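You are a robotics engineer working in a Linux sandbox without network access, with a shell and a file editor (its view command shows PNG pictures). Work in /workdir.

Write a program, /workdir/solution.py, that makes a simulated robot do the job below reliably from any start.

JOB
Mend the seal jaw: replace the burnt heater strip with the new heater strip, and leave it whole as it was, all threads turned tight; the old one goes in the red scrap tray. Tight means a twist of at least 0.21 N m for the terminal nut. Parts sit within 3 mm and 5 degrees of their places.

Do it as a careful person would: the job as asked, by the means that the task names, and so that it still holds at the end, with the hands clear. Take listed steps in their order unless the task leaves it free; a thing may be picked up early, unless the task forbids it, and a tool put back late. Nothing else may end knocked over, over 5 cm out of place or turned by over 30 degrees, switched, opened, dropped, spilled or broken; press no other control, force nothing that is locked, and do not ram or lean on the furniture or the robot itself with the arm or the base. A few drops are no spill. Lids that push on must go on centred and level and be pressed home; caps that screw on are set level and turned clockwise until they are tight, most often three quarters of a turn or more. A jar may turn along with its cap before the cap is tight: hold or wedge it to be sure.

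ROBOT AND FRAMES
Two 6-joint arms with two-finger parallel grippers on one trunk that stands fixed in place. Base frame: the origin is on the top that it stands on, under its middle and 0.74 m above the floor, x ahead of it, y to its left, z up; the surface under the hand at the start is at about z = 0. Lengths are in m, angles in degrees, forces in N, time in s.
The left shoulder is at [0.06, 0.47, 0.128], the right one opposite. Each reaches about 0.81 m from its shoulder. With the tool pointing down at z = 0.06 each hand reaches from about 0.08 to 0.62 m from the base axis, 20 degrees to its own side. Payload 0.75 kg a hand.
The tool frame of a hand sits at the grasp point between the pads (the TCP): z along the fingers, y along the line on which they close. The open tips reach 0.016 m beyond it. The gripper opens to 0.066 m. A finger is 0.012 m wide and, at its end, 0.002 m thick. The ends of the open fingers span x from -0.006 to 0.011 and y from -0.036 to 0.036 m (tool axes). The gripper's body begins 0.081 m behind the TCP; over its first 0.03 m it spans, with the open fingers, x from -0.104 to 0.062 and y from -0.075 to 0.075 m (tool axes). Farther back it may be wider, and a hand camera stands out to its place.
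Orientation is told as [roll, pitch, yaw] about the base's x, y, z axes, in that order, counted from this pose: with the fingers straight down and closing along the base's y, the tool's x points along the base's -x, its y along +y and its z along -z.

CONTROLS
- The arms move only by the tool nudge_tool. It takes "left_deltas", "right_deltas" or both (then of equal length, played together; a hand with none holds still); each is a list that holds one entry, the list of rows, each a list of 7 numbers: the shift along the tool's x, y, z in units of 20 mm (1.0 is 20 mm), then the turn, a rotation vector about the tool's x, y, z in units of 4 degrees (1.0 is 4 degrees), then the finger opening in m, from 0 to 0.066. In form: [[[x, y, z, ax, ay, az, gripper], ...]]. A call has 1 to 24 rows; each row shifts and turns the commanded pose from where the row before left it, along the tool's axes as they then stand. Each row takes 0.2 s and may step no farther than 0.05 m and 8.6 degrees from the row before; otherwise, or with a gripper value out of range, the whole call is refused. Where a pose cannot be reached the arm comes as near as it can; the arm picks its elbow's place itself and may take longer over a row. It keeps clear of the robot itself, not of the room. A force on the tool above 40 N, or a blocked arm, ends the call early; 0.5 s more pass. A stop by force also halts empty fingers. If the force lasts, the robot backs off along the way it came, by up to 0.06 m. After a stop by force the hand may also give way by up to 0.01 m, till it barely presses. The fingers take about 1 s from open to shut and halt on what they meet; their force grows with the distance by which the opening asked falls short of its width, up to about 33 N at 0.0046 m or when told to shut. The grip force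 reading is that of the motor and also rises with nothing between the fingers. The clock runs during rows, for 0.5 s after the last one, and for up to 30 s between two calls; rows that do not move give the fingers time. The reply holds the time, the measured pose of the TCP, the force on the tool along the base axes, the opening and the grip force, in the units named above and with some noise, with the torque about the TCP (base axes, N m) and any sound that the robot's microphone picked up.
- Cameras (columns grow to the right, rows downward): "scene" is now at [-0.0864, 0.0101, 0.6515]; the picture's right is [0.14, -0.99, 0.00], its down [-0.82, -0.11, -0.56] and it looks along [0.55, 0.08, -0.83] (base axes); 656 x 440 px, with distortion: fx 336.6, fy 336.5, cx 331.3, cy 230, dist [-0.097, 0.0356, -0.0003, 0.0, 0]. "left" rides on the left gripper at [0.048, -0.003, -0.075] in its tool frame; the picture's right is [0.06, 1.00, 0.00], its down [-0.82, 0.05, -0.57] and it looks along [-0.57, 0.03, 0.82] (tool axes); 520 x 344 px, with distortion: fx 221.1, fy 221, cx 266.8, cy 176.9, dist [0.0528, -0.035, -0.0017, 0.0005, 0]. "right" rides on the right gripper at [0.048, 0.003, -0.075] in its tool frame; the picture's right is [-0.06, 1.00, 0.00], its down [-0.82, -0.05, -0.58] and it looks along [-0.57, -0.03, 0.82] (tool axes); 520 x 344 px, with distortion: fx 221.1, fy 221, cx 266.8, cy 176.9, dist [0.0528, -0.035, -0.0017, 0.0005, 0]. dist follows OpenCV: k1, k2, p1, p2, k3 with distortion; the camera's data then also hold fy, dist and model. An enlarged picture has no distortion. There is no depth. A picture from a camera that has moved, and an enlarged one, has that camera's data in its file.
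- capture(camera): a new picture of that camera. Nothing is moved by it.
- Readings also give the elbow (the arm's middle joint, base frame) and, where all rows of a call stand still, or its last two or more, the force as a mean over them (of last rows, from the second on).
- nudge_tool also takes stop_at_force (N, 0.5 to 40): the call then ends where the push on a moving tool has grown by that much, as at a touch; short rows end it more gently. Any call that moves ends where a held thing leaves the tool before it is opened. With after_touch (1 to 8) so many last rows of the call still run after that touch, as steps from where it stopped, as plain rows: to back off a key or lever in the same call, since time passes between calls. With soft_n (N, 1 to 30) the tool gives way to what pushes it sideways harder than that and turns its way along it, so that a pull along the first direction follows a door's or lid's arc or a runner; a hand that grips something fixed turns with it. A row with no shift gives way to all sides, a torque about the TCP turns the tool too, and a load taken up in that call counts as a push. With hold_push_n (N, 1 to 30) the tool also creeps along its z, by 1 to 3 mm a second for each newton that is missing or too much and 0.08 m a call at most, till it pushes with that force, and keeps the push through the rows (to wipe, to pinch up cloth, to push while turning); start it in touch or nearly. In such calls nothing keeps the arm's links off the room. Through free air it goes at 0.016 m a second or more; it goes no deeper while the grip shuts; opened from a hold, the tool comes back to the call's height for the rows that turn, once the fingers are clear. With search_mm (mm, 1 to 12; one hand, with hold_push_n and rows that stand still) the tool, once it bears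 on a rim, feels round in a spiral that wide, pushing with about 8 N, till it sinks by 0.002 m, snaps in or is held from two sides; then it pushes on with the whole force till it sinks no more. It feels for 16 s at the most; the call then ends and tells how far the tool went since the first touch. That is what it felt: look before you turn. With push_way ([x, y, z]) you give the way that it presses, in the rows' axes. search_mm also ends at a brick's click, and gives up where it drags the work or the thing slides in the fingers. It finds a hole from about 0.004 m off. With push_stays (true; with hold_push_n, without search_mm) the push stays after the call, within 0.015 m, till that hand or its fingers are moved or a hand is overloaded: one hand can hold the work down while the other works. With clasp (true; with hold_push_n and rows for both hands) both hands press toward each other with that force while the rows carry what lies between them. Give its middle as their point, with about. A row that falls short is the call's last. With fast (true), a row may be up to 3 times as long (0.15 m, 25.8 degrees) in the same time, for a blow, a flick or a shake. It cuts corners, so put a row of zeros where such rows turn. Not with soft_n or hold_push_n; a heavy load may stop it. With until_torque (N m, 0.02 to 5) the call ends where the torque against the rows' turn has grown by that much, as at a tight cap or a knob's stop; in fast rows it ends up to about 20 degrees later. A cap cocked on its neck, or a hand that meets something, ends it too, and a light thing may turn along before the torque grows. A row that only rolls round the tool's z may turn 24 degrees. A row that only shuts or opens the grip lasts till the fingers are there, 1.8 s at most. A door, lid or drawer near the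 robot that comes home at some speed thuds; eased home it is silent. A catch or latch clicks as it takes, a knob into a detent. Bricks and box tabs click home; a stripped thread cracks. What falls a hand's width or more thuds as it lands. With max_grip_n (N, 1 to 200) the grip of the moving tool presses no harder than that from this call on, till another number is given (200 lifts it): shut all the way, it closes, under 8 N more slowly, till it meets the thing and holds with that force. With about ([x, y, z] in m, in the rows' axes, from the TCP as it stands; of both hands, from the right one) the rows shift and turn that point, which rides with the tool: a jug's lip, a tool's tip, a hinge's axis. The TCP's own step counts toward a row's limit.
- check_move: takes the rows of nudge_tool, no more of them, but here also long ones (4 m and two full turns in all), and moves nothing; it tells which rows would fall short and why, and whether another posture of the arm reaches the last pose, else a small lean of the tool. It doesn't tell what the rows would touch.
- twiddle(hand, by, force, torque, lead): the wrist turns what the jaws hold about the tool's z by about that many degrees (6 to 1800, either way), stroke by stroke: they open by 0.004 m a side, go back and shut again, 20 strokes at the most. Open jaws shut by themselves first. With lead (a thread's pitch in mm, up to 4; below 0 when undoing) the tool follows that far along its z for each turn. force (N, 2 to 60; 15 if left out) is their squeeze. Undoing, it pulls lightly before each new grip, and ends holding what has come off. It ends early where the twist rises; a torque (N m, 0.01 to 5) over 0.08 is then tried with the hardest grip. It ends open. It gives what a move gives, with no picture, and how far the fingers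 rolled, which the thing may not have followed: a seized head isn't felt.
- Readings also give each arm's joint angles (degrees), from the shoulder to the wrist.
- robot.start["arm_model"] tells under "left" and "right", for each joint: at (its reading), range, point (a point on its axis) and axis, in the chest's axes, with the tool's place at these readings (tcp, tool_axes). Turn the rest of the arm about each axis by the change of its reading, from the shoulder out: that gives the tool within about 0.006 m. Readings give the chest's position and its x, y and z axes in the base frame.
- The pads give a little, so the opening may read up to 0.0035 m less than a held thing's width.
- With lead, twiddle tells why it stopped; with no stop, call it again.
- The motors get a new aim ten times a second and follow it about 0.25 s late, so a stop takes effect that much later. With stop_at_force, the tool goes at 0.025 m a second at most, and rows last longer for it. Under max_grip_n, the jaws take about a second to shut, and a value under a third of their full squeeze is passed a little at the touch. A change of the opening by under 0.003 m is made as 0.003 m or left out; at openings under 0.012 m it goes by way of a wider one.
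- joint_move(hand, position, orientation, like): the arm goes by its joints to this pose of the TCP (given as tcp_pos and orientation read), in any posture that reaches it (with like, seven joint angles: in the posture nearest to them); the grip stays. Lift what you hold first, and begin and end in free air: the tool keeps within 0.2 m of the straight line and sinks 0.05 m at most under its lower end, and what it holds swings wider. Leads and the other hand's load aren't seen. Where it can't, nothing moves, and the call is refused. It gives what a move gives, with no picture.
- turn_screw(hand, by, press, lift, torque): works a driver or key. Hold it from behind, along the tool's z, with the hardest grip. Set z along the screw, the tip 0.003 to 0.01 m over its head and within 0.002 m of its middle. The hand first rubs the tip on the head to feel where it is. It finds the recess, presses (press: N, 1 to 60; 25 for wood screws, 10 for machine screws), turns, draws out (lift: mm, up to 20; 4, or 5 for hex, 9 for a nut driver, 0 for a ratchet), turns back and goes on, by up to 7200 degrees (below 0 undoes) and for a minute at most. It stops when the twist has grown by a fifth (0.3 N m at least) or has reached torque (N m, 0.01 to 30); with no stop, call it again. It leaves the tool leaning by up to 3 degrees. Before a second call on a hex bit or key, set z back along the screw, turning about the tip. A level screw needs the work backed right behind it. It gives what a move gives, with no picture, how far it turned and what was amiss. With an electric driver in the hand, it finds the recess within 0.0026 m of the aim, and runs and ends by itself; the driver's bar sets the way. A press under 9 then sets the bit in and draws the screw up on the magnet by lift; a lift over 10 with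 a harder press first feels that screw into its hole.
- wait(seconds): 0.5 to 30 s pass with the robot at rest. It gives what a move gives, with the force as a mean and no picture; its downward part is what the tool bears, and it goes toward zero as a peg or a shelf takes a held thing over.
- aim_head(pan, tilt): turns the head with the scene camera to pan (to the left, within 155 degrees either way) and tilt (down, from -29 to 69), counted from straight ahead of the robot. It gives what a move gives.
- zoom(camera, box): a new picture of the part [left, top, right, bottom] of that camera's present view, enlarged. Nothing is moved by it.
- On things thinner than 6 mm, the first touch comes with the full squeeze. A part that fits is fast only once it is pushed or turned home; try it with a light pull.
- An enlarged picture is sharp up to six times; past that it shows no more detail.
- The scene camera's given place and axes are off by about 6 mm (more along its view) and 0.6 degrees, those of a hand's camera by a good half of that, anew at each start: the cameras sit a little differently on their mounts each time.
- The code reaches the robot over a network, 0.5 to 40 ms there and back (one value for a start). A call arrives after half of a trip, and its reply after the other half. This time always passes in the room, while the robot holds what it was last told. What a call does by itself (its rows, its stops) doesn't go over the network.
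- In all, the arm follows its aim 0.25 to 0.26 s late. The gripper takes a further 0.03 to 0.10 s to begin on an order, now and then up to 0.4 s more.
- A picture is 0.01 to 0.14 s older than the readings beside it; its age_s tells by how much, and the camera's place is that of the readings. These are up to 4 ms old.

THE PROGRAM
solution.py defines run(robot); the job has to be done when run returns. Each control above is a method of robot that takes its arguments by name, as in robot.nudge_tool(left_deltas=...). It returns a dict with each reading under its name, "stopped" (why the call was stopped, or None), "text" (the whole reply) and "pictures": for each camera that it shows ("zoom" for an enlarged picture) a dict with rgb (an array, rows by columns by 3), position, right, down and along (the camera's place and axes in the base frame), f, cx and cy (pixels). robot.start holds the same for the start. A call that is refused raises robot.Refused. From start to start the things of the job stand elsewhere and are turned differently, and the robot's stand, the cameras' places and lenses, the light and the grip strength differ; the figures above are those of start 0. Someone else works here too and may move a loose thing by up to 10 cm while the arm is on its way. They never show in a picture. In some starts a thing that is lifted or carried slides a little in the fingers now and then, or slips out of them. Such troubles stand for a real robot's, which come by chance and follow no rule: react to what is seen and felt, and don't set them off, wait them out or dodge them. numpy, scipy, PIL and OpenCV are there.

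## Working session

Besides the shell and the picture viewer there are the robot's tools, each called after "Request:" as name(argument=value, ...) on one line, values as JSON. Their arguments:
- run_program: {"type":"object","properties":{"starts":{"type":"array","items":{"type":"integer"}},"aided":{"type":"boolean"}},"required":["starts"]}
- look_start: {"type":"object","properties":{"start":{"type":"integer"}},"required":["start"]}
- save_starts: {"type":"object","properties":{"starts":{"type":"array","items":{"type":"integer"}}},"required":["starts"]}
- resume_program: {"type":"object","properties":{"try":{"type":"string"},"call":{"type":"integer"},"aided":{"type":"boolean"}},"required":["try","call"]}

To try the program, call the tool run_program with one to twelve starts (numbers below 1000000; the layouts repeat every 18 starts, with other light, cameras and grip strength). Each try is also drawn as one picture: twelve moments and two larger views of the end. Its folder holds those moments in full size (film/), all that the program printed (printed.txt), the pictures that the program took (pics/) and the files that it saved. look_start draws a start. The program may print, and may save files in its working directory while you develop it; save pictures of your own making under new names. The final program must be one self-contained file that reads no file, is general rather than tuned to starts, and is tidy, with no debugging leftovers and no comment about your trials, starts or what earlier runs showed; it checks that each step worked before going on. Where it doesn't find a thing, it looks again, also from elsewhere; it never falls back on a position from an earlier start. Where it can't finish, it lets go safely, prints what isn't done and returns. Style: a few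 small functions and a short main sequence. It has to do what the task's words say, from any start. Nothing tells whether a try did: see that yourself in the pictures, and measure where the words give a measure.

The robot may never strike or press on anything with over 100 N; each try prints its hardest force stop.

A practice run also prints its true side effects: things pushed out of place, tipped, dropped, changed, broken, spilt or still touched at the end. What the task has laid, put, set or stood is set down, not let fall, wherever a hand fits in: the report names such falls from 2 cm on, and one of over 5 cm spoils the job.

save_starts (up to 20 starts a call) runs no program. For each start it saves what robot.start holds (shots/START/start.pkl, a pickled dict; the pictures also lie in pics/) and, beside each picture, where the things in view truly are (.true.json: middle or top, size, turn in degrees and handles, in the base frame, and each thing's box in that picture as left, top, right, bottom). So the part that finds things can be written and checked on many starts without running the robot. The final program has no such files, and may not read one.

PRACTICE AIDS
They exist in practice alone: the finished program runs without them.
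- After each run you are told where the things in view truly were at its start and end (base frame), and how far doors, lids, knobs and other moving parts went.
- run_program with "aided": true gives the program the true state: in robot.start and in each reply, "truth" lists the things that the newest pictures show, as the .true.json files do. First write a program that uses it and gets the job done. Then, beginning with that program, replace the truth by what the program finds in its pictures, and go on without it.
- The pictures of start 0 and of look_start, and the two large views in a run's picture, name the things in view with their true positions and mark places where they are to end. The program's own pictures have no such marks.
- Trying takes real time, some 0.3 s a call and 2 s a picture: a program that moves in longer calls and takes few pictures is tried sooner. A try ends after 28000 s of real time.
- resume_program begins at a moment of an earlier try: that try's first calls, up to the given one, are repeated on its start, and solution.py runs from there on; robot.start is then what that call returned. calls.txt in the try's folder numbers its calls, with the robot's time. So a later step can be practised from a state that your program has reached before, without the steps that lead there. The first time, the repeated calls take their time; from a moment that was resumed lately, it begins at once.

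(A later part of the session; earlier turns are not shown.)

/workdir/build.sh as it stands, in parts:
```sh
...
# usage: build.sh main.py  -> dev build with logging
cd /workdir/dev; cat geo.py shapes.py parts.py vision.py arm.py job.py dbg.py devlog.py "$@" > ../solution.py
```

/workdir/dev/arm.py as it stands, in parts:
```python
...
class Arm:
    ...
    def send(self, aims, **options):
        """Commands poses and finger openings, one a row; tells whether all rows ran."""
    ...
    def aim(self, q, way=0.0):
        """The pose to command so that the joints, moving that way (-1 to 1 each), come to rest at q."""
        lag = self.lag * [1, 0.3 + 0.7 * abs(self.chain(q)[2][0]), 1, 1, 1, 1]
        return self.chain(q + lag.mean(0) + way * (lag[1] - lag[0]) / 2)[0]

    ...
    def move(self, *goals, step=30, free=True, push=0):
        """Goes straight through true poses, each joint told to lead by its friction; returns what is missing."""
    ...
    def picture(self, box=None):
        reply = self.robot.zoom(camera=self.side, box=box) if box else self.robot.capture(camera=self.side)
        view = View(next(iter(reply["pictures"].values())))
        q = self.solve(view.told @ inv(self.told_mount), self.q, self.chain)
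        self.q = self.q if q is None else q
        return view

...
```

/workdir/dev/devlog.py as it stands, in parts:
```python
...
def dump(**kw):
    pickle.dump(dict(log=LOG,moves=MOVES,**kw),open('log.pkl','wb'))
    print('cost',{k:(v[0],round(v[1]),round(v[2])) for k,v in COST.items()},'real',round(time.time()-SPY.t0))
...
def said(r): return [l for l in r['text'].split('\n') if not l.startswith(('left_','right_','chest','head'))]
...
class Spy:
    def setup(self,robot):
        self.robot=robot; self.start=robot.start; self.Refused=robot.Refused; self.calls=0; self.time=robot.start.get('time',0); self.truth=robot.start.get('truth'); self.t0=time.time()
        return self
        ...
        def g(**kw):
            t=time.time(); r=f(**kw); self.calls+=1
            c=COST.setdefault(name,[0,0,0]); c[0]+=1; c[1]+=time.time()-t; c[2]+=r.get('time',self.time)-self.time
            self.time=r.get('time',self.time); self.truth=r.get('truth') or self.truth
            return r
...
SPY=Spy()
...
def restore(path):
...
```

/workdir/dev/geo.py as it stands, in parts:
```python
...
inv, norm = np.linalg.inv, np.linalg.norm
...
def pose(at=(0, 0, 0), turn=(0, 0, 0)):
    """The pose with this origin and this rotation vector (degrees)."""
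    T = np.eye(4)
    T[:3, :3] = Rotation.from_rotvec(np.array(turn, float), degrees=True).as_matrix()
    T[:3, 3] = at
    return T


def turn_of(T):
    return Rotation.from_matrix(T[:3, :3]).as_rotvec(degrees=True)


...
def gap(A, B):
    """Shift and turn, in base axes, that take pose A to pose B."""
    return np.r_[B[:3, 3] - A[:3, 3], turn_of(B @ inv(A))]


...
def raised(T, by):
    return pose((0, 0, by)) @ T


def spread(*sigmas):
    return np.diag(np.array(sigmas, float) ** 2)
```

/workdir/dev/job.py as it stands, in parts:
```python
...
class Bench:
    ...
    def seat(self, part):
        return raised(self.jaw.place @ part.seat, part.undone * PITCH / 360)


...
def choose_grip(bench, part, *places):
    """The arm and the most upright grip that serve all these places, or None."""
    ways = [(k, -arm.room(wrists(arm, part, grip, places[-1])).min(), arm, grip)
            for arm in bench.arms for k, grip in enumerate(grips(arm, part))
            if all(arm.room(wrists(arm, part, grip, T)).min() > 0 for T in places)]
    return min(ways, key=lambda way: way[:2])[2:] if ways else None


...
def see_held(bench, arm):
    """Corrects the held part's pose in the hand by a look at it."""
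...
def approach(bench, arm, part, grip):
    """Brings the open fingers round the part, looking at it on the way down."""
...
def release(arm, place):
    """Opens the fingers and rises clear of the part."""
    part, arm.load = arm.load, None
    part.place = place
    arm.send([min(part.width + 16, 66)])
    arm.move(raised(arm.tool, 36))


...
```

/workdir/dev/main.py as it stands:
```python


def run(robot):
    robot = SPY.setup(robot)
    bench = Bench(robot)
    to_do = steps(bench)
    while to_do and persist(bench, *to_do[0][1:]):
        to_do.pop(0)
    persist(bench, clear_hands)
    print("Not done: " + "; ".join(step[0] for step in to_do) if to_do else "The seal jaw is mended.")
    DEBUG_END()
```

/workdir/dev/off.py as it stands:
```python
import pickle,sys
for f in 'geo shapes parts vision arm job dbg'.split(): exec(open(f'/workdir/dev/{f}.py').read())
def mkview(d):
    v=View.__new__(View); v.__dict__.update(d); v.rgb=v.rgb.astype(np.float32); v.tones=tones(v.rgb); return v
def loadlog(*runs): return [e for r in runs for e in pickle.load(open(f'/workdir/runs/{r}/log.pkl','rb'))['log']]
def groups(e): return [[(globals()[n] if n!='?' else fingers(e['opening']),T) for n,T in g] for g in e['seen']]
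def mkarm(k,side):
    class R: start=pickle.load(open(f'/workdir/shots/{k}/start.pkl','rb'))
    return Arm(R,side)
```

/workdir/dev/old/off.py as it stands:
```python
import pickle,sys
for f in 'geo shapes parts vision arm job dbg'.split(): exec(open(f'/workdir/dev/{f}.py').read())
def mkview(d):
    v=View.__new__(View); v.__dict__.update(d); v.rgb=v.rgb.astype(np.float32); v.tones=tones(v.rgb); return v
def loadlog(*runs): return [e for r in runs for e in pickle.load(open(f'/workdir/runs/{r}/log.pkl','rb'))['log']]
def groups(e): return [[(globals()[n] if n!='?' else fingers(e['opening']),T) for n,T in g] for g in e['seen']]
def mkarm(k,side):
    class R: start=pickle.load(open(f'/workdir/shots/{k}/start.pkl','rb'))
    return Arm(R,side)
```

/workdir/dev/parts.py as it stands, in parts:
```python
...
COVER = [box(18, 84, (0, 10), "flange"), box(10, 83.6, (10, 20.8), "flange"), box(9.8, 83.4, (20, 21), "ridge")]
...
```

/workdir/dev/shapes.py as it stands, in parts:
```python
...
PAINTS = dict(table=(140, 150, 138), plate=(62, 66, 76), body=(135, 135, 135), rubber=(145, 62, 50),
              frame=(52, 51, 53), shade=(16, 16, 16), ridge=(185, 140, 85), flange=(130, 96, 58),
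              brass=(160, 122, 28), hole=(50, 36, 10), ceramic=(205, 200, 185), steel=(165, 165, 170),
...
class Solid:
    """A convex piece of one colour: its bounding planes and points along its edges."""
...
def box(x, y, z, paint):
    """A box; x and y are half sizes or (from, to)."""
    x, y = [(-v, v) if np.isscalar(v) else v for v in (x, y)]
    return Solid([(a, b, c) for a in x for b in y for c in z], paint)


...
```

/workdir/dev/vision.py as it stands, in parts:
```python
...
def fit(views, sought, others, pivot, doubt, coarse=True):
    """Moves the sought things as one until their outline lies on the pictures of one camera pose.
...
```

View /workdir/pics/m.png

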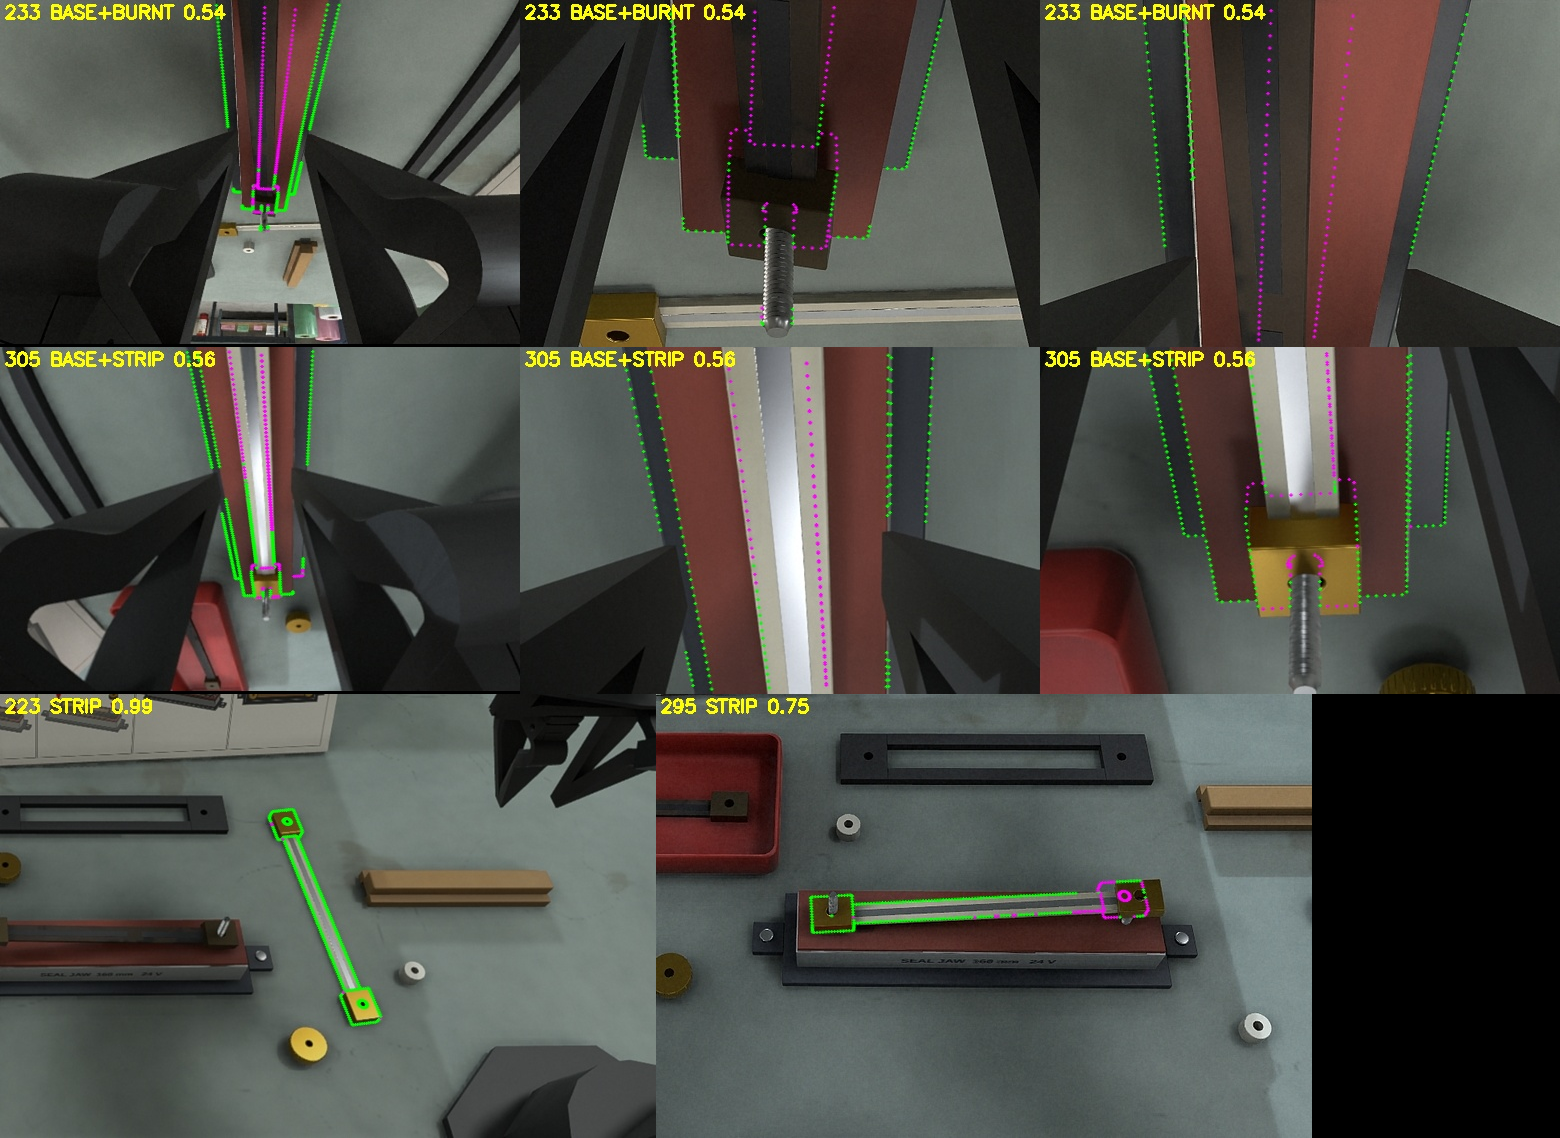

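```bash
cd /workdir; for r in runs/022_* runs/025_*; do echo "## $r"; awk '/^fetch (burnt|frame|new)/{p=1; printf "%s | ", $0} p&&/^(shut|lift)/{printf "%s | ", $0} p&&/share/&&l{ sub(/sd.*/,""); sub(/.*share/,""); print; p=0; l=0} p&&/^lift/{l=1} /^TROUBLE/{if(p)print ""; p=0;l=0}' $r/notes.txt | sed 's/  */ /g' | grep -v "^fetch new" | cut -c1-300 | head -2; done
```

```text
## runs/022_start0
## runs/022_start1
fetch frame right [ 0. -0. 90.] | shut frame 43.2 [-0.39 0. 16.52] | shut cover 19.099999999999998 [-0. 0. 28.21] | 
## runs/022_start12
fetch frame left [ -0. -0. -90.] | shut frame 43.2 [-0.16 0. 16.13] | shut cover 19.0 [-0. 0. 27.36] | fetch burnt strip left [ -0. -0. -90.] | shut burnt strip 13.299999999999999 [ 0.46 0. 16.57] | fetch new strip right [ 0. -0. 90.] | shut new strip 13.299999999999999 [ 0.2 0. 16.57] | shut cover 
fetch frame left [ -0. -0. -90.] | shut frame 43.2 [-0.13 0. 16.15] | 
## runs/022_start15
fetch frame right [ 0. -0. 90.] | shut frame 43.2 [-0.91 0. 16.08] | shut cover 19.099999999999998 [ 0.28 0. 27.42] | fetch burnt strip left [ -3.14 -3.14 -89.96] | shut burnt strip 13.299999999999999 [-0.37 0. 16.82] | 
## runs/022_start2
fetch frame left [ -0. -0. -90.] | shut frame 43.2 [ 0.02 0. 16.33] | shut cover 19.2 [ 0.61 0. 28.17] | fetch burnt strip left [ -0. -0. -90.] | shut burnt strip 13.100000000000001 [-0.36 0. 16.74] | fetch new strip right [ 3.14 -3.14 89.96] | shut new strip 13.100000000000001 [ 1.01 -0. 18.31] | s
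## runs/022_start9
fetch frame right [ 0. -0. 90.] | shut frame 43.2 [-0.32 0. 17.27] | shut cover 19.2 [ 0.38 0. 29.03] | 
## runs/025_start0
## runs/025_start1
fetch frame right [ 0. -0. 90.] | shut frame 43.2 [-0.14 0. 16.79] [-0. 0.3 0.2] | lift 0 [ 0.74 0.45 1.08 0.31 -0.3 -0.09] 43.2 | 0.93 x [-0.03 -0.23 0.36 -0.13 0.01 -0.07] 
fetch burnt strip left [ -6.28 -6.28 -89.84] | 
## runs/025_start11
fetch frame left [ -0. -0. -90.] | shut frame 43.1 [ 0.28 0. 16.92] [-0.2 0.01 0.09] | lift 0 [ 0.84 -1.12 1.04 -0.12 -0.04 -0.12] 43.1 | 0.95 x [ 0.02 0.78 0.25 0.29 -0.01 0.02] 
fetch burnt strip left [ -0. -0. -90.] | shut burnt strip 13.2 [-0.38 0. 15.87] [-0.71 -0.71 0.1 ] | lift 0 [ 0.77 -0.87 2.28 -0.42 -0.24 -0.14] 13.2 | 0.98 x [0.01 1.06 0.21 0.57 0.02 0.23] 
## runs/025_start12
fetch frame left [ -0. -0. -90.] | shut frame 43.2 [ 0.01 0. 17.07] [ 0. -0.2 0.1] | lift 0 [-0.16 0.54 1.89 -0.35 -0.08 -0.05] 43.2 | 0.92 x [ 0.01 -0.64 -0.25 0.04 -0.01 -0.04] 
fetch burnt strip left [ -0. -0. -90.] | shut burnt strip 13.299999999999999 [ 0.52 0. 16.15] [-1.71 -0.53 0. ] | lift 0 [ 0.55 -0.46 1.28 -0.18 -0.14 0.15] 13.299999999999999 | 0.89 x [-0.01 0.34 0.18 0.5 -0.01 0.21] 
## runs/025_start14
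fetch frame left [ -0. -0. -90.] | shut frame 43.0 [ 0.39 0. 17.22] [1.6 0.71 0.03] | lift 0 [ 0.09 -0.22 2.7 -0.33 -0.12 -0.04] 43.0 | 0.95 x [ 0.1 -0.98 0.07 0.22 -0.02 0.08] 
fetch burnt strip left [ -0. -0. -90.] | shut burnt strip 13.2 [-0.56 0. 16.84] [ 1.8 -1.36 -0.24] | lift 0 [ 0.31 -0.37 3.03 -0.23 -0.14 0.01] 13.2 | 0.97 x [0.1 0.55 0.3 0.66 0.02 0.01] 
## runs/025_start15
fetch frame right [ 0. -0. 90.] | shut frame 43.2 [-0.3 0. 17.16] [0.2 0.2 0.3] | lift 0 [-0.75 -0.14 1.63 0.1 -0.09 -0.04] 43.2 | 0.98 x [-0.05 -0.08 0.25 -0.2 0.02 -0.02] 
fetch burnt strip left [ -3.14 -3.14 -89.96] | shut burnt strip 13.299999999999999 [ 0.64 0. 16.81] [ 1.67 0.69 -0.2 ] | lift 0 [ 0.74 -0.21 6.67 -0.72 -0.27 -0.29] 13.299999999999999 | lift 4 [-0.97 0.73 2.11 -0.01 0.11 -0.23] 13.299999999999999 | 0.98 x [-0.01 0.23 0.19 0.65 -0. 0.08] 
## runs/025_start16
fetch frame right [ 0. -0. 90.] | shut frame 43.1 [-0.04 0. 16.63] [-0.2 0.21 0.11] | lift 0 [ 0.4 -0.38 1.19 0.07 -0.07 0.02] 43.1 | 0.95 x [ 0.01 1.09 0.26 0.02 -0.02 0.13] 
fetch burnt strip left [ -9.42 -9.42 -89.64] | shut burnt strip 13.2 [ 0.67 0. 17.82] [ 1.09 0.61 -0.15] | lift 0 [ 8.08 2.91 13.81 -0.53 -0.57 -0.22] 13.299999999999999 | 
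## runs/025_start3
fetch frame right [ 0. -0. 90.] | shut frame 43.0 [ 0.02 0. 16.26] [-0. -0.2 0.1] | lift 0 [ 0.83 0.37 0.98 -0.06 -0.13 -0.3 ] 43.0 | 0.96 x [-0.03 0.08 0.01 0.18 -0.01 0.09] 
fetch burnt strip left [ -6.28 -6.28 -89.84] | 
## runs/025_start4
fetch frame right [ 0. -0. 90.] | shut frame 43.1 [-0.46 0. 16.15] [-0.2 0. 0.3] | lift 0 [-0.31 -0.34 2.2 0.31 -0.07 -0.03] 43.1 | 0.94 x [ 0.01 0.01 -0.08 -0.1 0.03 -0.15] 
fetch burnt strip left [ -0. -0. -90.] | shut burnt strip 13.299999999999999 [-0.26 0. 16.41] [-0.61 -1. -0.02] | lift 0 [ 0.19 0.23 2.87 -0.23 -0.18 0.12] 13.299999999999999 | 0.98 x [-0.01 0.94 0.17 0.63 -0. 0.13] 
## runs/025_start6
fetch frame left [ -0. -0. -90.] | shut frame 42.9 [-0.87 0. 16.68] [ 0.48 -0.4 0.08] | lift 0 [ 0.1 -0.42 2.69 -0.34 -0.13 -0.05] 42.9 | 0.94 x [ 0.02 -1.28 0.29 0.07 0.01 0.09] 
fetch burnt strip left [ -0. -0. -90.] | shut burnt strip 13.299999999999999 [ 0.06 0. 16.28] [ 0.22 -0.22 0.03] | lift 0 [ 0.56 -0.31 1.63 -0.15 -0.24 0.14] 13.299999999999999 | 0.98 x [ 0.04 -0.27 0.55 0.23 0.02 0.23] 
## runs/025_start7
fetch frame right [ 0. -0. 90.] | shut frame 43.2 [ 0.39 0. 17.58] [-0.3 0.1 0.09] | lift 0 [ 0.29 -0.18 4.05 0.29 -0.3 -0.01] 43.2 | lift 4 [-0.52 -0.68 -0.36 -0.17 0.14 -0. ] 43.2 | 0.96 x [-0.03 0.5 -0.09 -0.26 0.05 -0.12] 
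fetch burnt strip left [ -0. -0. -90.] | shut burnt strip 13.299999999999999 [-0.25 0. 16.17] [-0.5 -0.2 -0.01] | lift 0 [ 0.4 -0.05 4.74 -0.29 -0.33 0.08] 13.299999999999999 | lift 4 [-0.5 1.44 -3.16 0.32 0.07 0.1 ] 13.299999999999999 | 0.97 x [-0.01 0.75 0.34 0.72 0.01 -0.04] 
## runs/025_start9
fetch frame right [ 0. -0. 90.] | shut frame 43.2 [ 0.38 0. 17.41] [-0.52 -0.1 0.09] | lift 0 [ 0.08 -0.79 1.13 0.14 0.01 -0.09] 43.2 | 0.95 x [ 0.01 1.4 -1.98 -0.57 -0.02 -0.1 ] 
fetch burnt strip left [-12.56 -12.56 -89.36] | shut burnt strip 13.100000000000001 [ 0.73 0. 18.46] [-1.85 -0.52 0.41] | lift 0 [ 1.34 -0.49 7.9 -0.62 -0.24 -0.09] 13.100000000000001 | lift 4 [-0.06 2.29 -2.16 0.28 0.14 -0.04] 13.100000000000001 | 0.96 x [-0.07 -0.43 0.16 0.38 0. 0.07] 
```

```bash
cd /workdir; for r in runs/022_* runs/025_*; do echo "## $r"; awk '/^fetch/{n=$2" "$3" "$4} /^above/{ if(n~/new|frame|cover/){p=1; printf "%s | %s | ", n, $0}} p&&/(feel|search)/{printf "%s | ", $0} p&&/(seated|TROUBLE)/{print; p=0}' $r/notes.txt | sed 's/  */ /g' | cut -c1-330 | head -4; done
```

```text
## runs/022_start0
## runs/022_start1
## runs/022_start12
new strip right | above [-0.43 0.69 0.69 0.07 0.02 0.03] | feel [-0.75 0.06 2.71 -0.03 0.04 0.25] | search [ 1.06 1.45 -35.54 -2.32 0.6 0.4 ] | feel [ 0.98 0.94 -0.42 0.17 -0.04 0.17] | seated [-0.18 0.67 0.06 0. -0. -0.22]
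cover left [ | above [ 0.28 0.02 0.32 -0.15 0.11 0.05] | feel [-0.09 1.04 -3.21 0.54 0.33 0.09] | feel [ 0.45 0.03 3.82 -0.07 0.15 0.05] | search [-1.01 1.58 0.04 -1.03 -0.29 -1.27] | seated [ 0.2 1.34 -0.4 0.02 -0.01 -0.87]
frame left [ | above [ 0.48 -0.25 -0.87 0.02 0.08 -0.01] | feel [ 0.75 -0.34 2.83 0.22 0.09 -0.04] | search [ -1.77 0.13 -14.74 -0.73 -0.33 -0.27] | feel [-0.85 -0.89 -0.64 -0.13 0.08 -0.01] | TROUBLE 340 the frame is not seen on its seat
frame left [ | above [-0.2 0.39 -0.25 0.16 0.13 -0.08] | feel [-0.69 0.22 -1.88 0.45 0.25 -0.04] | feel [-0.8 -0.56 -1.15 0.31 0.13 -0.06] | TROUBLE 380 the frame is not seen on its seat
## runs/022_start15
## runs/022_start2
new strip right | above [ 0.26 -0.17 0.53 -0.12 -0.06 0.01] | feel [-0.44 -0.61 -3.29 -0.42 0.14 0.09] | feel [-0.91 0.37 -0.43 -0.12 0.13 0.19] | seated [ 0.56 0.76 0. 0.01 0. -0.13]
cover left [ | above [-0.25 0.06 0.01 -0.01 -0.01 0.17] | feel [ 0.27 -0.83 -3.68 0.28 0.11 0.11] | feel [ 0.54 -1.35 2.91 -0.13 -0.09 0.08] | search [ 1.96 0.21 -0.25 -2.18 -0.1 -0.76] | seated [-1.36 0.79 -0.31 0.02 -0. 0.33]
cover left [ | above [-0.17 0.26 -0.33 0.02 0.15 -0.11] | feel [ 0.04 1.46 -4.29 0.4 0.18 -0.18] | feel [ 0.49 0.45 -0.57 0.2 -0.02 -0.22] | seated [-0.67 0.55 -0.2 0.01 -0. -0.17]
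frame left [ | above [-0.15 0.64 -0.53 0.2 0.11 0.03] | feel [ 0.28 -0.37 1.69 0.09 -0.09 0.08] | search [ 0.28 -3.25 -27.39 -0.75 -0.52 -0.08] | feel [ 0.32 -1.91 -1.31 -0.45 -0.23 -0.06] | seated [-0.4 0.78 -0.08 0.02 0. -0.2 ]
## runs/022_start9
## runs/025_start0
## runs/025_start1
new strip right | above [ 0.06 -0.2 -0.36 -0.09 -0.09 -0.26] | feel [-0.22 -1.11 -2.9 -0.41 0.07 0.12] | feel [-0.03 -1.17 0.01 -0.21 -0.04 0.06] | seated [ 0. 0. 0. -0. -0. -0.]
cover right [ | above [-0.57 -0.12 -0.29 0.01 0.14 0.27] | feel [-0.04 -1.24 -0.94 -0.18 -0.08 0.04] | feel [ 0.3 -0.55 4.78 0.44 -0.23 0.03] | search [ 0.54 1.54 -0.24 0.43 -0.14 -0.08] | seated [-0.6 -0.53 0.06 -0.01 0.02 0.06]
frame right [ | above [-0.2 -0.43 0.35 -0.07 -0.08 -0.2 ] | feel [-0.38 -1.05 2.63 -0.07 -0.09 -0.21] | search [ 0.44 0.41 -25.84 0.65 -0.46 -0.11] | feel [ 0.43 0.42 -0.96 0.12 -0.11 -0.1 ] | seated [ 0. 0. 0. -0. -0. -0.]
## runs/025_start11
new strip right | above [-0.46 0.23 -1.29 -0.09 0.14 0.02] | feel [-0.19 -0.04 -2.08 -0.09 0.14 0.02] | feel [-0.57 0.13 0.24 -0.1 0.04 0.03] | seated [ 0. 0. 0. -0. 0. -0.]
cover left [ | above [-0.7 0.79 -1.21 0.24 0.09 0.08] | feel [-0.96 0.59 -2.33 0.13 0.1 0.04] | feel [-0.01 -1.63 4.02 -0.56 -0.21 0.02] | search [-1.47 -1.29 0.18 -0.67 -0.7 0.3 ] | seated [-1.76 0.15 -0.16 0.01 -0.02 0.02]
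cover left [ | above [ 0.56 -0.52 -0.19 -0.07 -0.09 0.04] | feel [-0.39 1.41 -4.46 0.61 0.24 0.1 ] | feel [-0.42 1. 0.26 0.31 0.14 0.08] | seated [-0.64 0.31 -0.18 0.02 -0.02 0.2 ]
frame left [ | above [-1.17 -0.02 -0.62 0.2 0.01 -0.16] | feel [-0.62 0.54 -4.07 0.38 0.23 -0. ] | feel [ 0.02 0.4 -0.79 0.27 0.16 -0.01] | seated [ 0. 0. 0. -0. 0. -0.]
## runs/025_start12
new strip right | above [-0.62 -0.42 -3.05 -0.16 0.06 -0.09] | feel [-0.73 -0.53 2.91 0.14 -0.04 -0.18] | search [ 0.75 0.83 -34.49 0.14 -0.23 -0.28] | feel [ 0.44 0.12 -0.16 -0.06 -0.03 -0.27] | seated [ 0. 0. 0. -0. 0. -0.]
## runs/025_start14
new strip right | above [ 0.41 0.5 -2.24 -0.09 -0.05 0. ] | feel [-2.36 0.36 -6.71 -0.3 0.14 0.25] | feel [-2.25 0.43 -0.28 -0.3 0.1 0.32] | seated [ 0. 0. 0. 0. -0. 0.]
cover left [ | above [ 0.21 -0.14 -0.16 -0.04 -0.19 -0.15] | feel [-0.54 0.6 -3.14 0.46 -0.02 -0.08] | feel [-0.54 0.1 3.63 0.06 -0.09 -0.09] | search [ 2.44 0.59 0.13 -0.91 0.23 -1.13] | seated [-1.74 0.93 -0.22 0.01 -0. -0.09]
cover left [ | above [-0.33 -0.29 -0.14 0.08 0.01 -0.03] | feel [-0.51 0.17 -3.03 0.38 0.1 0.02] | feel [-0.53 -0.04 3.75 -0.13 -0.06 -0.1 ] | search [ 2.25 -1.55 -0.29 -2.5 0.17 -0.61] | seated [ 0.47 -1.51 -0.21 0.01 0. -0.79]
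frame left [ | above [-0.25 0.2 -0.75 0.35 0.08 0.3 ] | feel [-0.71 0.73 2.16 0.14 -0. 0.26] | search [ 1.58 -2.22 -12.12 -0.58 -0.31 -0.33] | feel [ 1.33 -2. 9.27 -0.99 -0.39 0.04] | search [ 2.03 -2.22 4.47 -0.17 -0.14 -0.15] | TROUBLE 358 the frame does not go down on its seat
## runs/025_start15
new strip right | above [ 0.06 1.13 -0.79 0.06 -0.08 -0.09] | feel [-1.29 -0.63 -5.9 -0.51 0.46 0.02] | feel [-1.32 -0.16 0.05 -0.22 0.15 0.17] | seated [0. 0. 0. 0. 0. 0.]
cover right [ | above [ 0.31 0.25 0.52 0.16 0.05 -0.2 ] | feel [-0.03 -1.4 -4.49 -0.52 0.29 0.11] | feel [ 0.15 -0.81 -0.17 -0.04 -0.04 0.12] | seated [ 0.66 -0.86 -0.06 0.01 -0. 0.22]
## runs/025_start16
## runs/025_start3
new strip right | above [-0.49 0.27 -0.55 -0.01 0.13 -0.01] | feel [-0.77 0.26 -2.07 -0.04 0.1 -0.28] | feel [-0.13 3.2 11.03 1.25 -0.37 -0.1 ] | search [ 1.65 3.51 9.93 0.87 -0.37 0.32] | TROUBLE 284 the new strip does not go down on its seat
## runs/025_start4
new strip right | above [ 0.54 0.17 -1.83 -0.04 -0.07 0.08] | feel [-0.79 -0.64 -4.39 -0.55 0.31 -0.09] | feel [-0.48 -0.26 -0. -0.34 0.04 0.06] | seated [ 0. 0. 0. -0. -0. 0.]
cover right [ | above [ 0.44 -0.53 -1.16 -0.14 0.12 0.03] | feel [-0.08 -1.64 -3.22 -0.64 0.21 0.04] | feel [ 0.61 -0.74 0.36 -0.33 0.12 -0.05] | TROUBLE 296 the cover is not seen on its seat
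cover right [ | above [ 0.29 0.42 -0.43 0.24 -0.1 0.09] | feel [-1.65 -3.58 -4.84 -0.87 0.37 0.23] | feel [ 0.15 -0.39 0.01 -0.05 -0.11 -0.09] | seated [ 1.02 0.95 0.12 0.02 -0.01 0.03]
cover right [ | above [ 0.8 -0.31 -0. -0.24 0.02 0.08] | feel [ 0.07 -0.93 -3.57 -0.44 0.12 0.1 ] | feel [ 0.35 -0.03 -0.29 -0.13 0.13 0.01] | seated [ 0.87 0.96 0.12 0.02 -0.01 0.21]
## runs/025_start6
new strip right | above [ 1.04 -0.41 -2.24 -0.15 -0.1 -0.1 ] | feel [ 0.84 -1.22 3.27 -0.05 -0.2 -0.1 ] | search [ 0.54 1.93 -35.2 -0.04 -0.39 -0.07] | feel [-0.15 0.72 -0.03 -0.04 0.01 -0.24] | seated [ 0. 0. 0. -0. 0. 0.]
cover left [ | above [ 0.39 0.28 -0.31 0.18 -0.16 -0.07] | feel [-1.09 0.99 -2.43 0.18 0.16 -0.32] | feel [-0.11 0.27 0.09 0.16 -0.14 -0.14] | seated [-0.94 0.97 -0.2 0.02 -0.01 -0.07]
cover left [ | above [-0.04 0.1 -0.04 0.11 0.05 0.16] | feel [-0.72 1.92 -4.4 0.51 0.26 -0.2 ] | feel [-0.47 1.21 0.37 -0. -0.01 -0.23] | seated [-0.97 1.67 -0.21 0.02 -0.02 -0.09]
cover left [ | above [-0.04 0.82 -1.21 0.13 0.08 0.04] | feel [-0.68 1.44 -2.88 0.53 0.27 0.1 ] | feel [-0.12 0.03 0.41 0.32 0.19 0.08] | seated [-0.43 1.09 -0.2 0.02 -0.02 0.18]
## runs/025_start7
new strip right | above [-0.22 0.07 -0.32 -0.03 0.05 -0.03] | feel [-0.97 -0.83 -8.01 -0.5 0.41 0.04] | feel [-0.66 0.09 0.39 -0.21 0.1 0.17] | seated [ 0. 0. 0. -0. -0. -0.]
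cover right [ | above [-0.4 0.2 -0.81 -0.2 0.09 -0. ] | feel [-1.37 -2.7 -5.29 -0.66 0.45 0.15] | feel [-0.36 -0.9 0.1 -0.29 0.12 0.16] | seated [ 0.27 -0.06 0.26 0.01 -0.01 0.13]
frame right [ | above [ 0.3 -0.4 0.19 -0.04 0.04 0.06] | feel [ 0.28 -0.52 2.2 -0.24 0.06 0.08] | search [ -0.44 1.16 -25.62 0.64 -0.41 0.04] | feel [-0.43 0.24 -1.1 -0.03 -0.04 0.12] | seated [ 0. 0. 0. -0. -0. -0.]
## runs/025_start9
new strip right | above [-0.43 -0.28 -2.08 -0.1 0.1 -0.05] | feel [-1.05 0.52 -4.5 -0.21 0.28 0.09] | feel [-1.15 0.67 -0.36 -0.16 0.12 -0. ] | seated [ 0. 0. 0. -0. -0. -0.]
cover right [ | above [ 0.17 -0.05 0.1 0.03 -0.1 -0.06] | feel [-0.95 -0.83 -4.14 -0.39 0.36 0.07] | feel [ 0.24 0.73 -0.83 0.01 0.05 0.13] | seated [ 0. -0.91 -0.22 0. 0.01 0.05]
frame right [ | above [ 0.53 -0.24 -0.73 -0.18 0.1 0.13] | feel [-0.76 -0.31 -3.62 -0.1 0.28 0.04] | feel [ 0.26 0.67 1.14 -0.12 0.13 0.01] | seated [ 0. 0. 0. -0. -0. -0.]
```

```bash
cd /workdir/dev; cat > t22.py <<'EOF'
exec(open('off.py').read())
import glob,os
from multiprocessing import Pool
def chamfered(x,y,z,c,paint):
    pts=[(sx*(x-c*a),sy*(y-c*b),(z[0]+c*d) if sz<0 else (z[1]-c*d)) for sx in(-1,1) for sy in(-1,1) for sz in(-1,1) for a,b,d in((0,1,1),(1,0,1),(1,1,0))]
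    return Solid(pts,paint)
M={'old':COVER,
   'plain':[box(18,84,(0,10),'flange'),box(10,84,(10,21),'flange')],
   'plainR':[box(18,84,(0,10),'ridge'),box(10,84,(10,21),'ridge')],
   'in':[box(17.8,83.7,(0.3,9.7),'ridge'),box(9.8,83.6,(9.7,20.6),'ridge')],
}
def work(run):
    out=[]
    for e in loadlog(run):
        names=[n for n,T in e['seen'][0]]
        if e['tag']!='fit' or names not in(['BASE','BURNT','COVER'],['COVER']): continue
        views=[mkview(d) for d in e['views']]; g=groups(e)
        if len(names)==3:
            now=[(s,e['M']@T) for s,T in g[0]]; piv=e['M']@e['pivot']
            x,sh,_=fit(views,now[:2],now[2:]+g[1],piv,spread(1,1,1,.5,.5,.5),False)
            C=piv@pose(x[:3],x[3:])@inv(piv); now=[(s,C@T) for s,T in now]; T=now[2][1]; others=now[:2]+g[1]; kind='jaw'
        else:
            T=g[0][0][1]; others=g[1]; cam=e['tool']@e['mount']
            kind='held' if e['opening']<22 else 'table' if (cam@T)[2,3]<5 else 'seated'
        cam=e['tool']@e['mount']; far=np.sign((inv(T)[:3,3])[1])*-1
        r=[]
        for k,S in M.items():
            x,sh,_=fit(views,[(S,T)],others,T,spread(4,6,2.5,1.5,1,2) if kind in('table','jaw') else spread(.2,4,3,5,.2,.4) if kind=='held' else spread(1,1.5,.3,.1,.1,.5))
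            r.append(np.r_[x[0],x[1]*far,x[2],x[3]*far,sh])
        out.append((kind,run,e['call'],np.array(r)))
    return out
if __name__=='__main__':
    runs=[os.path.basename(r) for r in glob.glob('../runs/025_*')]
    R=sum(Pool(2).map(work,runs),[]); pickle.dump(R,open('/tmp/r.pkl','wb'))
    for kind in('jaw','table','held','seated'):
        A=np.array([r[3] for r in R if r[0]==kind]); print(kind,len(A))
        for i,k in enumerate(M): print('  ',k.ljust(8),'med',np.median(A[:,i],0),'sd',A[:,i].std(0),'minshare',np.sort(A[:,i,4])[:4])
EOF
OMP_NUM_THREADS=1 OPENBLAS_NUM_THREADS=1 timeout 570 python3 t22.py
```

```text
jaw 22
   old      med [ 0.09 -0.46 -0.42 -0.19  0.89] sd [0.09 1.8  0.51 0.57 0.29] minshare [0.05 0.05 0.05 0.77]
   plain    med [ 0.1  -0.15 -0.59 -0.05  0.99] sd [0.13 0.86 0.39 0.4  0.02] minshare [0.91 0.97 0.98 0.98]
   plainR   med [ 0.1  -0.14 -0.51 -0.08  0.99] sd [0.13 0.87 0.39 0.4  0.02] minshare [0.9  0.96 0.96 0.96]
   in       med [ 0.1  -1.25  1.06  0.02  0.99] sd [0.14 0.88 0.4  0.4  0.02] minshare [0.91 0.95 0.96 0.96]
table 32
   old      med [ 0.13  0.71 -0.97  0.11  0.83] sd [1.37 2.13 2.4  0.81 0.06] minshare [0.72 0.74 0.76 0.77]
   plain    med [ 0.16 -0.26 -0.77  0.26  0.84] sd [1.25 1.6  2.1  0.34 0.12] minshare [0.54 0.62 0.63 0.65]
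   plainR   med [ 0.28 -0.47 -0.16  0.2   0.97] sd [1.29 1.7  2.32 0.26 0.03] minshare [0.86 0.89 0.89 0.9 ]
   in       med [ 0.26 -1.65  1.43  0.3   0.98] sd [1.3  1.66 2.22 0.27 0.03] minshare [0.88 0.9  0.9  0.91]
held 82
   old      med [ 0.   -0.25  0.1  -0.05  0.82] sd [0.12 1.75 0.65 0.64 0.1 ] minshare [0.65 0.65 0.66 0.66]
   plain    med [-0.02 -0.12 -0.1  -0.12  0.95] sd [0.05 1.72 0.78 0.55 0.09] minshare [0.45 0.45 0.79 0.79]
   plainR   med [-0.02 -0.28  0.06 -0.16  0.97] sd [0.04 1.71 0.78 0.55 0.05] minshare [0.83 0.83 0.85 0.85]
   in       med [-0.03 -1.31  1.34 -0.08  0.97] sd [0.04 1.71 0.76 0.55 0.05] minshare [0.83 0.83 0.84 0.84]
seated 16
   old      med [-0.26 -0.42 -0.11 -0.01  0.87] sd [0.89 0.92 0.16 0.01 0.22] minshare [0.18 0.26 0.72 0.81]
   plain    med [-0.2  -0.75 -0.14 -0.01  0.98] sd [0.88 0.92 0.1  0.01 0.29] minshare [0.05 0.15 0.91 0.94]
   plainR   med [-0.19 -0.73 -0.12 -0.01  0.96] sd [0.88 0.91 0.1  0.01 0.28] minshare [0.12 0.15 0.84 0.93]
   in       med [-0.16 -0.32  0.2   0.01  0.97] sd [0.89 0.91 0.11 0.01 0.29] minshare [0.03 0.2  0.75 0.93]
```

```bash
cd /workdir/dev; python3 - <<'EOF'
s=open('t22.py').read()
a=s.index("M={'old'"); b=s.index("def work")
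s=s[:a]+"""M={'plainR':[box(18,84,(0,10),'ridge'),box(10,84,(10,21),'ridge')],
   'mid':[box(17.93,83.7,(0,9.8),'ridge'),box(9.9,83.6,(9.8,20.7),'ridge')],
   'mid2':[box(17.93,84,(0,10),'ridge'),box(9.9,83.4,(10,20.7),'ridge')],
}
"""+s[b:]
s=s.replace("        out.append((kind,run,e['call'],np.array(r)))","""        out.append((kind,run,e['call'],np.array(r)))
        if kind=='jaw':
            r=[]
            for k,S in M.items():
                x,sh,_=fit(views,[(S,T)],others,T,spread(1,1.5,.1,.1,.1,.5)); r.append(np.r_[x[0],x[1]*far,x[2],x[3]*far,sh])
            out.append(('tight',run,e['call'],np.array(r)))""").replace("('jaw','table','held','seated')","('jaw','tight','table','held','seated')")
open('t22.py','w').write(s)
EOF
OMP_NUM_THREADS=1 OPENBLAS_NUM_THREADS=1 timeout 570 python3 t22.py
```

```text
jaw 22
   plainR   med [ 0.1  -0.14 -0.51 -0.08  0.99] sd [0.13 0.87 0.39 0.4  0.02] minshare [0.9  0.96 0.96 0.96]
   mid      med [ 0.09 -0.23  0.14 -0.04  0.99] sd [0.13 0.87 0.39 0.4  0.02] minshare [0.9  0.95 0.95 0.96]
   mid2     med [ 0.09 -0.24  0.06 -0.15  0.99] sd [0.12 0.85 0.38 0.42 0.02] minshare [0.91 0.96 0.96 0.97]
tight 22
   plainR   med [ 0.08 -0.76 -0.02 -0.01  0.99] sd [0.12 0.09 0.01 0.01 0.03] minshare [0.9  0.94 0.95 0.96]
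   mid      med [ 0.1  -0.09  0.01  0.    0.99] sd [0.13 0.08 0.02 0.01 0.02] minshare [0.9  0.95 0.96 0.96]
   mid2     med [ 0.1  -0.22  0.   -0.    0.99] sd [0.12 0.07 0.02 0.01 0.02] minshare [0.91 0.95 0.96 0.97]
table 32
   plainR   med [ 0.28 -0.47 -0.16  0.2   0.97] sd [1.29 1.7  2.32 0.26 0.03] minshare [0.86 0.89 0.89 0.9 ]
   mid      med [ 0.28 -0.69  0.5   0.25  0.97] sd [1.29 1.67 2.29 0.26 0.03] minshare [0.87 0.89 0.9  0.9 ]
   mid2     med [ 0.26 -0.56  0.43  0.15  0.97] sd [1.29 1.67 2.29 0.26 0.03] minshare [0.87 0.88 0.89 0.91]
held 82
   plainR   med [-0.02 -0.28  0.06 -0.16  0.97] sd [0.04 1.71 0.78 0.55 0.05] minshare [0.83 0.83 0.85 0.85]
   mid      med [-0.02 -0.4   0.62 -0.11  0.97] sd [0.04 1.72 0.77 0.55 0.05] minshare [0.82 0.82 0.84 0.84]
   mid2     med [-0.02 -0.33  0.5  -0.09  0.98] sd [0.04 1.72 0.78 0.55 0.05] minshare [0.83 0.83 0.83 0.83]
seated 16
   plainR   med [-0.19 -0.73 -0.12 -0.01  0.96] sd [0.88 0.91 0.1  0.01 0.28] minshare [0.12 0.15 0.84 0.93]
   mid      med [-0.19 -0.26  0.05 -0.    0.98] sd [0.88 0.91 0.11 0.01 0.28] minshare [0.03 0.22 0.88 0.93]
   mid2     med [-0.19 -0.32  0.01 -0.    0.97] sd [0.87 0.87 0.1  0.01 0.27] minshare [0.11 0.22 0.88 0.93]
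```

```bash
cd /workdir/dev; mkdir -p old/v25; cp geo.py shapes.py parts.py vision.py arm.py job.py main.py old/v25/
python3 - <<'EOF'
s=open('parts.py').read()
a=s.index("COVER = "); b=s.index("FRAME = ")
s=s[:a]+'COVER = [box(17.93, 83.7, (0, 9.8), "cloth"), box(9.9, 83.6, (9.8, 20.7), "cloth")]\n'+s[b:]
open('parts.py','w').write(s)
s=open('shapes.py').read()
s=s.replace('ridge=(185, 140, 85), flange=(130, 96, 58),','cloth=(185, 140, 85),')
open('shapes.py','w').write(s)
EOF
cat > e22.py <<'EOF'
def run(robot):
    robot=SPY.setup(robot); bench=restore('/workdir/runs/025_start16/state195.pkl'); T=bench.T; part=bench.burnt
    try:
        arm,grip=choose_grip(bench,part,part.place,raised(bench.tray.place,4))
        def tr():
            return [(t['centre'],t['yaw'],t['tilt']) for t in SPY.truth if 'burnt' in t['name']]
        def look():
            h=arm.held; ok=see_held(bench,arm); seen=arm.held; arm.held=h; return ok,(inv(h)@seen)[:3,3],turn_of(inv(h)@seen)
        for trial,(step,top) in enumerate(((12,14),(12,14),(4,14),(12,14),(4,14))):
            approach(bench,arm,part,grip)
            if trial>=3: arm.send([arm.aim(arm.q)]*2)
            arm.load=part; arm.held=pose((inv(arm.tool) @ part.place @ grip)[:3, 3] * (1, 0, 1)) @ inv(grip); part.seated=False
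            t0=arm.tool; arm.send([0],max_grip_n=200); t1=arm.tool
            print(trial,step,'shut',gap(part.place@grip,t0),gap(t0,t1),arm.opening,look())
            for z in (top,2*top):
                try: miss=arm.move(raised(t1,z),step=step,free=False)
                except Trouble as e: print(e,said(arm.reply)); return
                l=look()
                print('   went',gap(t1,arm.tool),'force',arm.reply[arm.side+'_ft_force'],tr(),l)
                if abs(l[2][0])>3: break
            miss=arm.move(t1,step=12,free=False,push=3); print('   back',gap(t1,arm.tool))
            release(arm,bench.seat(part)); part.seated=True; arm.picture(); print('   ',tr())
    finally:
        dump()
EOF
cd ..; ./build.sh e22.py
```

```text
(no output)
```

Request:
resume_program(try="025_start16", call=195, aided=true)

```text
start 16: the program ran to its end; ended at 440 s after 141 calls; force stops 0; side effects: none; picture: runs/026_start16/film.png
truly, at the start (base frame, m): new heater strip middle [0.301, -0.313, 0.005], turned -173.0 degrees; seal cover middle [0.25, -0.1, 0.047], turned -90.0 degrees; clamp frame middle [0.25, -0.1, 0.05], turned -90.0 degrees; terminal nut middle [0.25, 0.0, 0.073], turned -90.0 degrees; terminal nut middle [0.25, -0.2, 0.073], turned -90.0 degrees; red scrap tray top [0.36, 0.18, 0.004], turned -90.0 degrees; leaflet middle [0.582, -0.151, 0.133], turned -87.0 degrees; red scrap tray middle [0.36, 0.18, 0.015], turned -90.0 degrees
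truly, at the end (base frame, m): new heater strip middle [0.301, -0.313, 0.005], turned -173.0 degrees; seal cover middle [0.322, -0.444, 0.011], turned -90.0 degrees; clamp frame middle [0.414, -0.12, 0.004], turned -91.0 degrees; ceramic bush middle [0.209, 0.099, 0.006], turned -91.0 degrees; ceramic bush middle [0.232, -0.379, 0.006], turned -90.0 degrees; terminal nut middle [0.346, -0.019, 0.008], turned 33.0 degrees; terminal nut middle [0.163, -0.269, 0.008], turned 38.0 degrees; burnt heater strip middle [0.25, -0.101, 0.041], turned -90.0 degrees; red scrap tray top [0.36, 0.18, 0.004], turned -90.0 degrees; red scrap tray middle [0.36, 0.18, 0.015], turned -90.0 degrees; leaflet middle [0.582, -0.151, 0.133], turned -87.0 degrees
]
    [([0.249, -0.1, 0.041], -90.0, 0)]
1 12 shut [-0.13 -0.15  1.1  -0.2   0.11 -0.33] [ 0.22 -1.28 -0.1  -0.29 -0.2   0.06] 13.2 (np.True_, array([-0.01,  0.4 , -0.15]), array([0.64, 0.  , 0.25]))
   went [-0.5   0.97 10.69  0.33  0.23  0.01] force [1.1, -3.9, -1.9] [([0.249, -0.1, 0.052], -90.0, 0)] (np.True_, array([ 0.05,  0.21, -0.24]), array([0.58, 0.01, 0.23]))
   went [-0.43  0.89 20.32  0.57  0.22 -0.02] force [0.1, 0.2, -7.0] [([0.249, -0.1, 0.061], -90.0, 5)] (np.True_, array([ 0.07,  0.67, -0.97]), array([ 4.5 , -0.  ,  0.23]))
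   back [ 0.5  -0.6   0.21 -0.09  0.    0.2 ]
    [([0.25, -0.101, 0.041], -90.0, 0)]
2 4 shut [-0.19 -0.77  0.96 -0.35 -0.02 -0.34] [ 1.35 -0.49 -0.08 -0.39 -0.1   0.35] 13.2 (np.True_, array([-0.02,  0.12, -0.04]), array([0.69, 0.01, 0.1 ]))
   went [-0.71  1.61  6.13  0.48  0.19 -0.1 ] force [6.1, -19.6, -1.1] [([0.25, -0.1, 0.047], -90.0, 0)] (np.True_, array([ 0.03, -0.11, -0.25]), array([0.44, 0.02, 0.1 ]))
   went [-0.64  1.12 22.53  0.49  0.11 -0.02] force [3.9, -10.5, -2.1] [([0.25, -0.1, 0.063], -90.0, 1)] (np.True_, array([ 0.01, -0.13, -0.28]), array([1.43, 0.01, 0.05]))
   back [ 0.07 -0.09 -0.13  0.21  0.02  0.28]
    [([0.25, -0.101, 0.041], -90.0, 0)]
3 12 shut [ 0.18 -0.3   1.23 -0.56 -0.04 -0.01] [-0.01  0.1  -0.01  0.1   0.   -0.01] 13.2 (np.True_, array([-0.01, -0.25,  0.19]), array([0.39, 0.01, 0.16]))
   went [-0.86  2.12  7.54  0.52  0.17 -0.06] force [-2.4, 5.2, -5.9] [([0.249, -0.099, 0.048], -90.0, 1)] (np.True_, array([ 0.03, -0.07, -0.14]), array([ 0.9 , -0.  , -0.05]))
   went [-1.03  1.31 22.67  0.5   0.2   0.1 ] force [-4.5, 12.2, -8.3] [([0.249, -0.1, 0.062], -90.0, 6)] (np.True_, array([-0.04, -0.91, -0.74]), array([ 6.24, -0.01, -0.19]))
   back [0.1  0.3  0.51 0.   0.1  0.18]
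    [([0.25, -0.101, 0.041], -90.0, 0)]
4 4 shut [-0.57  0.02  0.82 -0.22 -0.13  0.17] [ 0.43 -0.7   0.03 -0.3  -0.01  0.02] 13.2 (np.True_, array([-0.05,  0.08, -0.11]), array([ 0.45, -0.  , -0.24]))
   went [-0.38  1.57  8.62  0.45  0.27 -0.09] force [2.5, -9.4, -1.2] [([0.249, -0.1, 0.049], -90.0, 0)] (np.True_, array([ 0.  , -0.21, -0.11]), array([ 0.23, -0.  , -0.19]))
   went [-0.39  1.59 19.7   0.56  0.21  0.13] force [8.1, -22.9, 0.3] [([0.249, -0.1, 0.06], -90.0, 5)] (np.True_, array([-0.01,  0.4 , -1.11]), array([ 4.65, -0.02, -0.4 ]))
   back [0.19 0.1  0.6  0.   0.   0.1 ]
    [([0.25, -0.101, 0.041], -90.0, 0)]
cost {'nudge_tool': (61, 104, 105), 'capture': (30, 25, 0), 'zoom': (50, 25, 0)} real 166
```

```bash
cd /workdir; head -8 runs/026_start16/printed.txt | cut -c1-300
```

```text
0 12 shut [ 0.22  0.51  1.46 -0.36 -0.03  0.16] [ 0.1  -0.09 -0.01  0.   -0.1   0.02] 13.2 (np.True_, array([-0.03, -0.1 ,  0.27]), array([ 0.28, -0.01, -0.19]))
   went [-1.27  1.12  6.44  0.43  0.18  0.03] force [2.1, -11.0, -2.4] [([0.249, -0.1, 0.047], -90.0, 3)] (np.True_, array([ 0.02,  0.15, -0.37]), array([ 2.42, -0.01, -0.26]))
   went [-0.89  0.75 16.16  0.6   0.29  0.02] force [-1.3, 4.6, -11.7] [([0.249, -0.1, 0.057], -90.0, 5)] (np.True_, array([ 0.02,  0.23, -0.88]), array([ 4.77, -0.  , -0.24]))
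   back [-0.22  0.19  0.01  0.19  0.2  -0.06]
    [([0.249, -0.1, 0.041], -90.0, 0)]
1 12 shut [-0.13 -0.15  1.1  -0.2   0.11 -0.33] [ 0.22 -1.28 -0.1  -0.29 -0.2   0.06] 13.2 (np.True_, array([-0.01,  0.4 , -0.15]), array([0.64, 0.  , 0.25]))
   went [-0.5   0.97 10.69  0.33  0.23  0.01] force [1.1, -3.9, -1.9] [([0.249, -0.1, 0.052], -90.0, 0)] (np.True_, array([ 0.05,  0.21, -0.24]), array([0.58, 0.01, 0.23]))
   went [-0.43  0.89 20.32  0.57  0.22 -0.02] force [0.1, 0.2, -7.0] [([0.249, -0.1, 0.061], -90.0, 5)] (np.True_, array([ 0.07,  0.67, -0.97]), array([ 4.5 , -0.  ,  0.23]))
```

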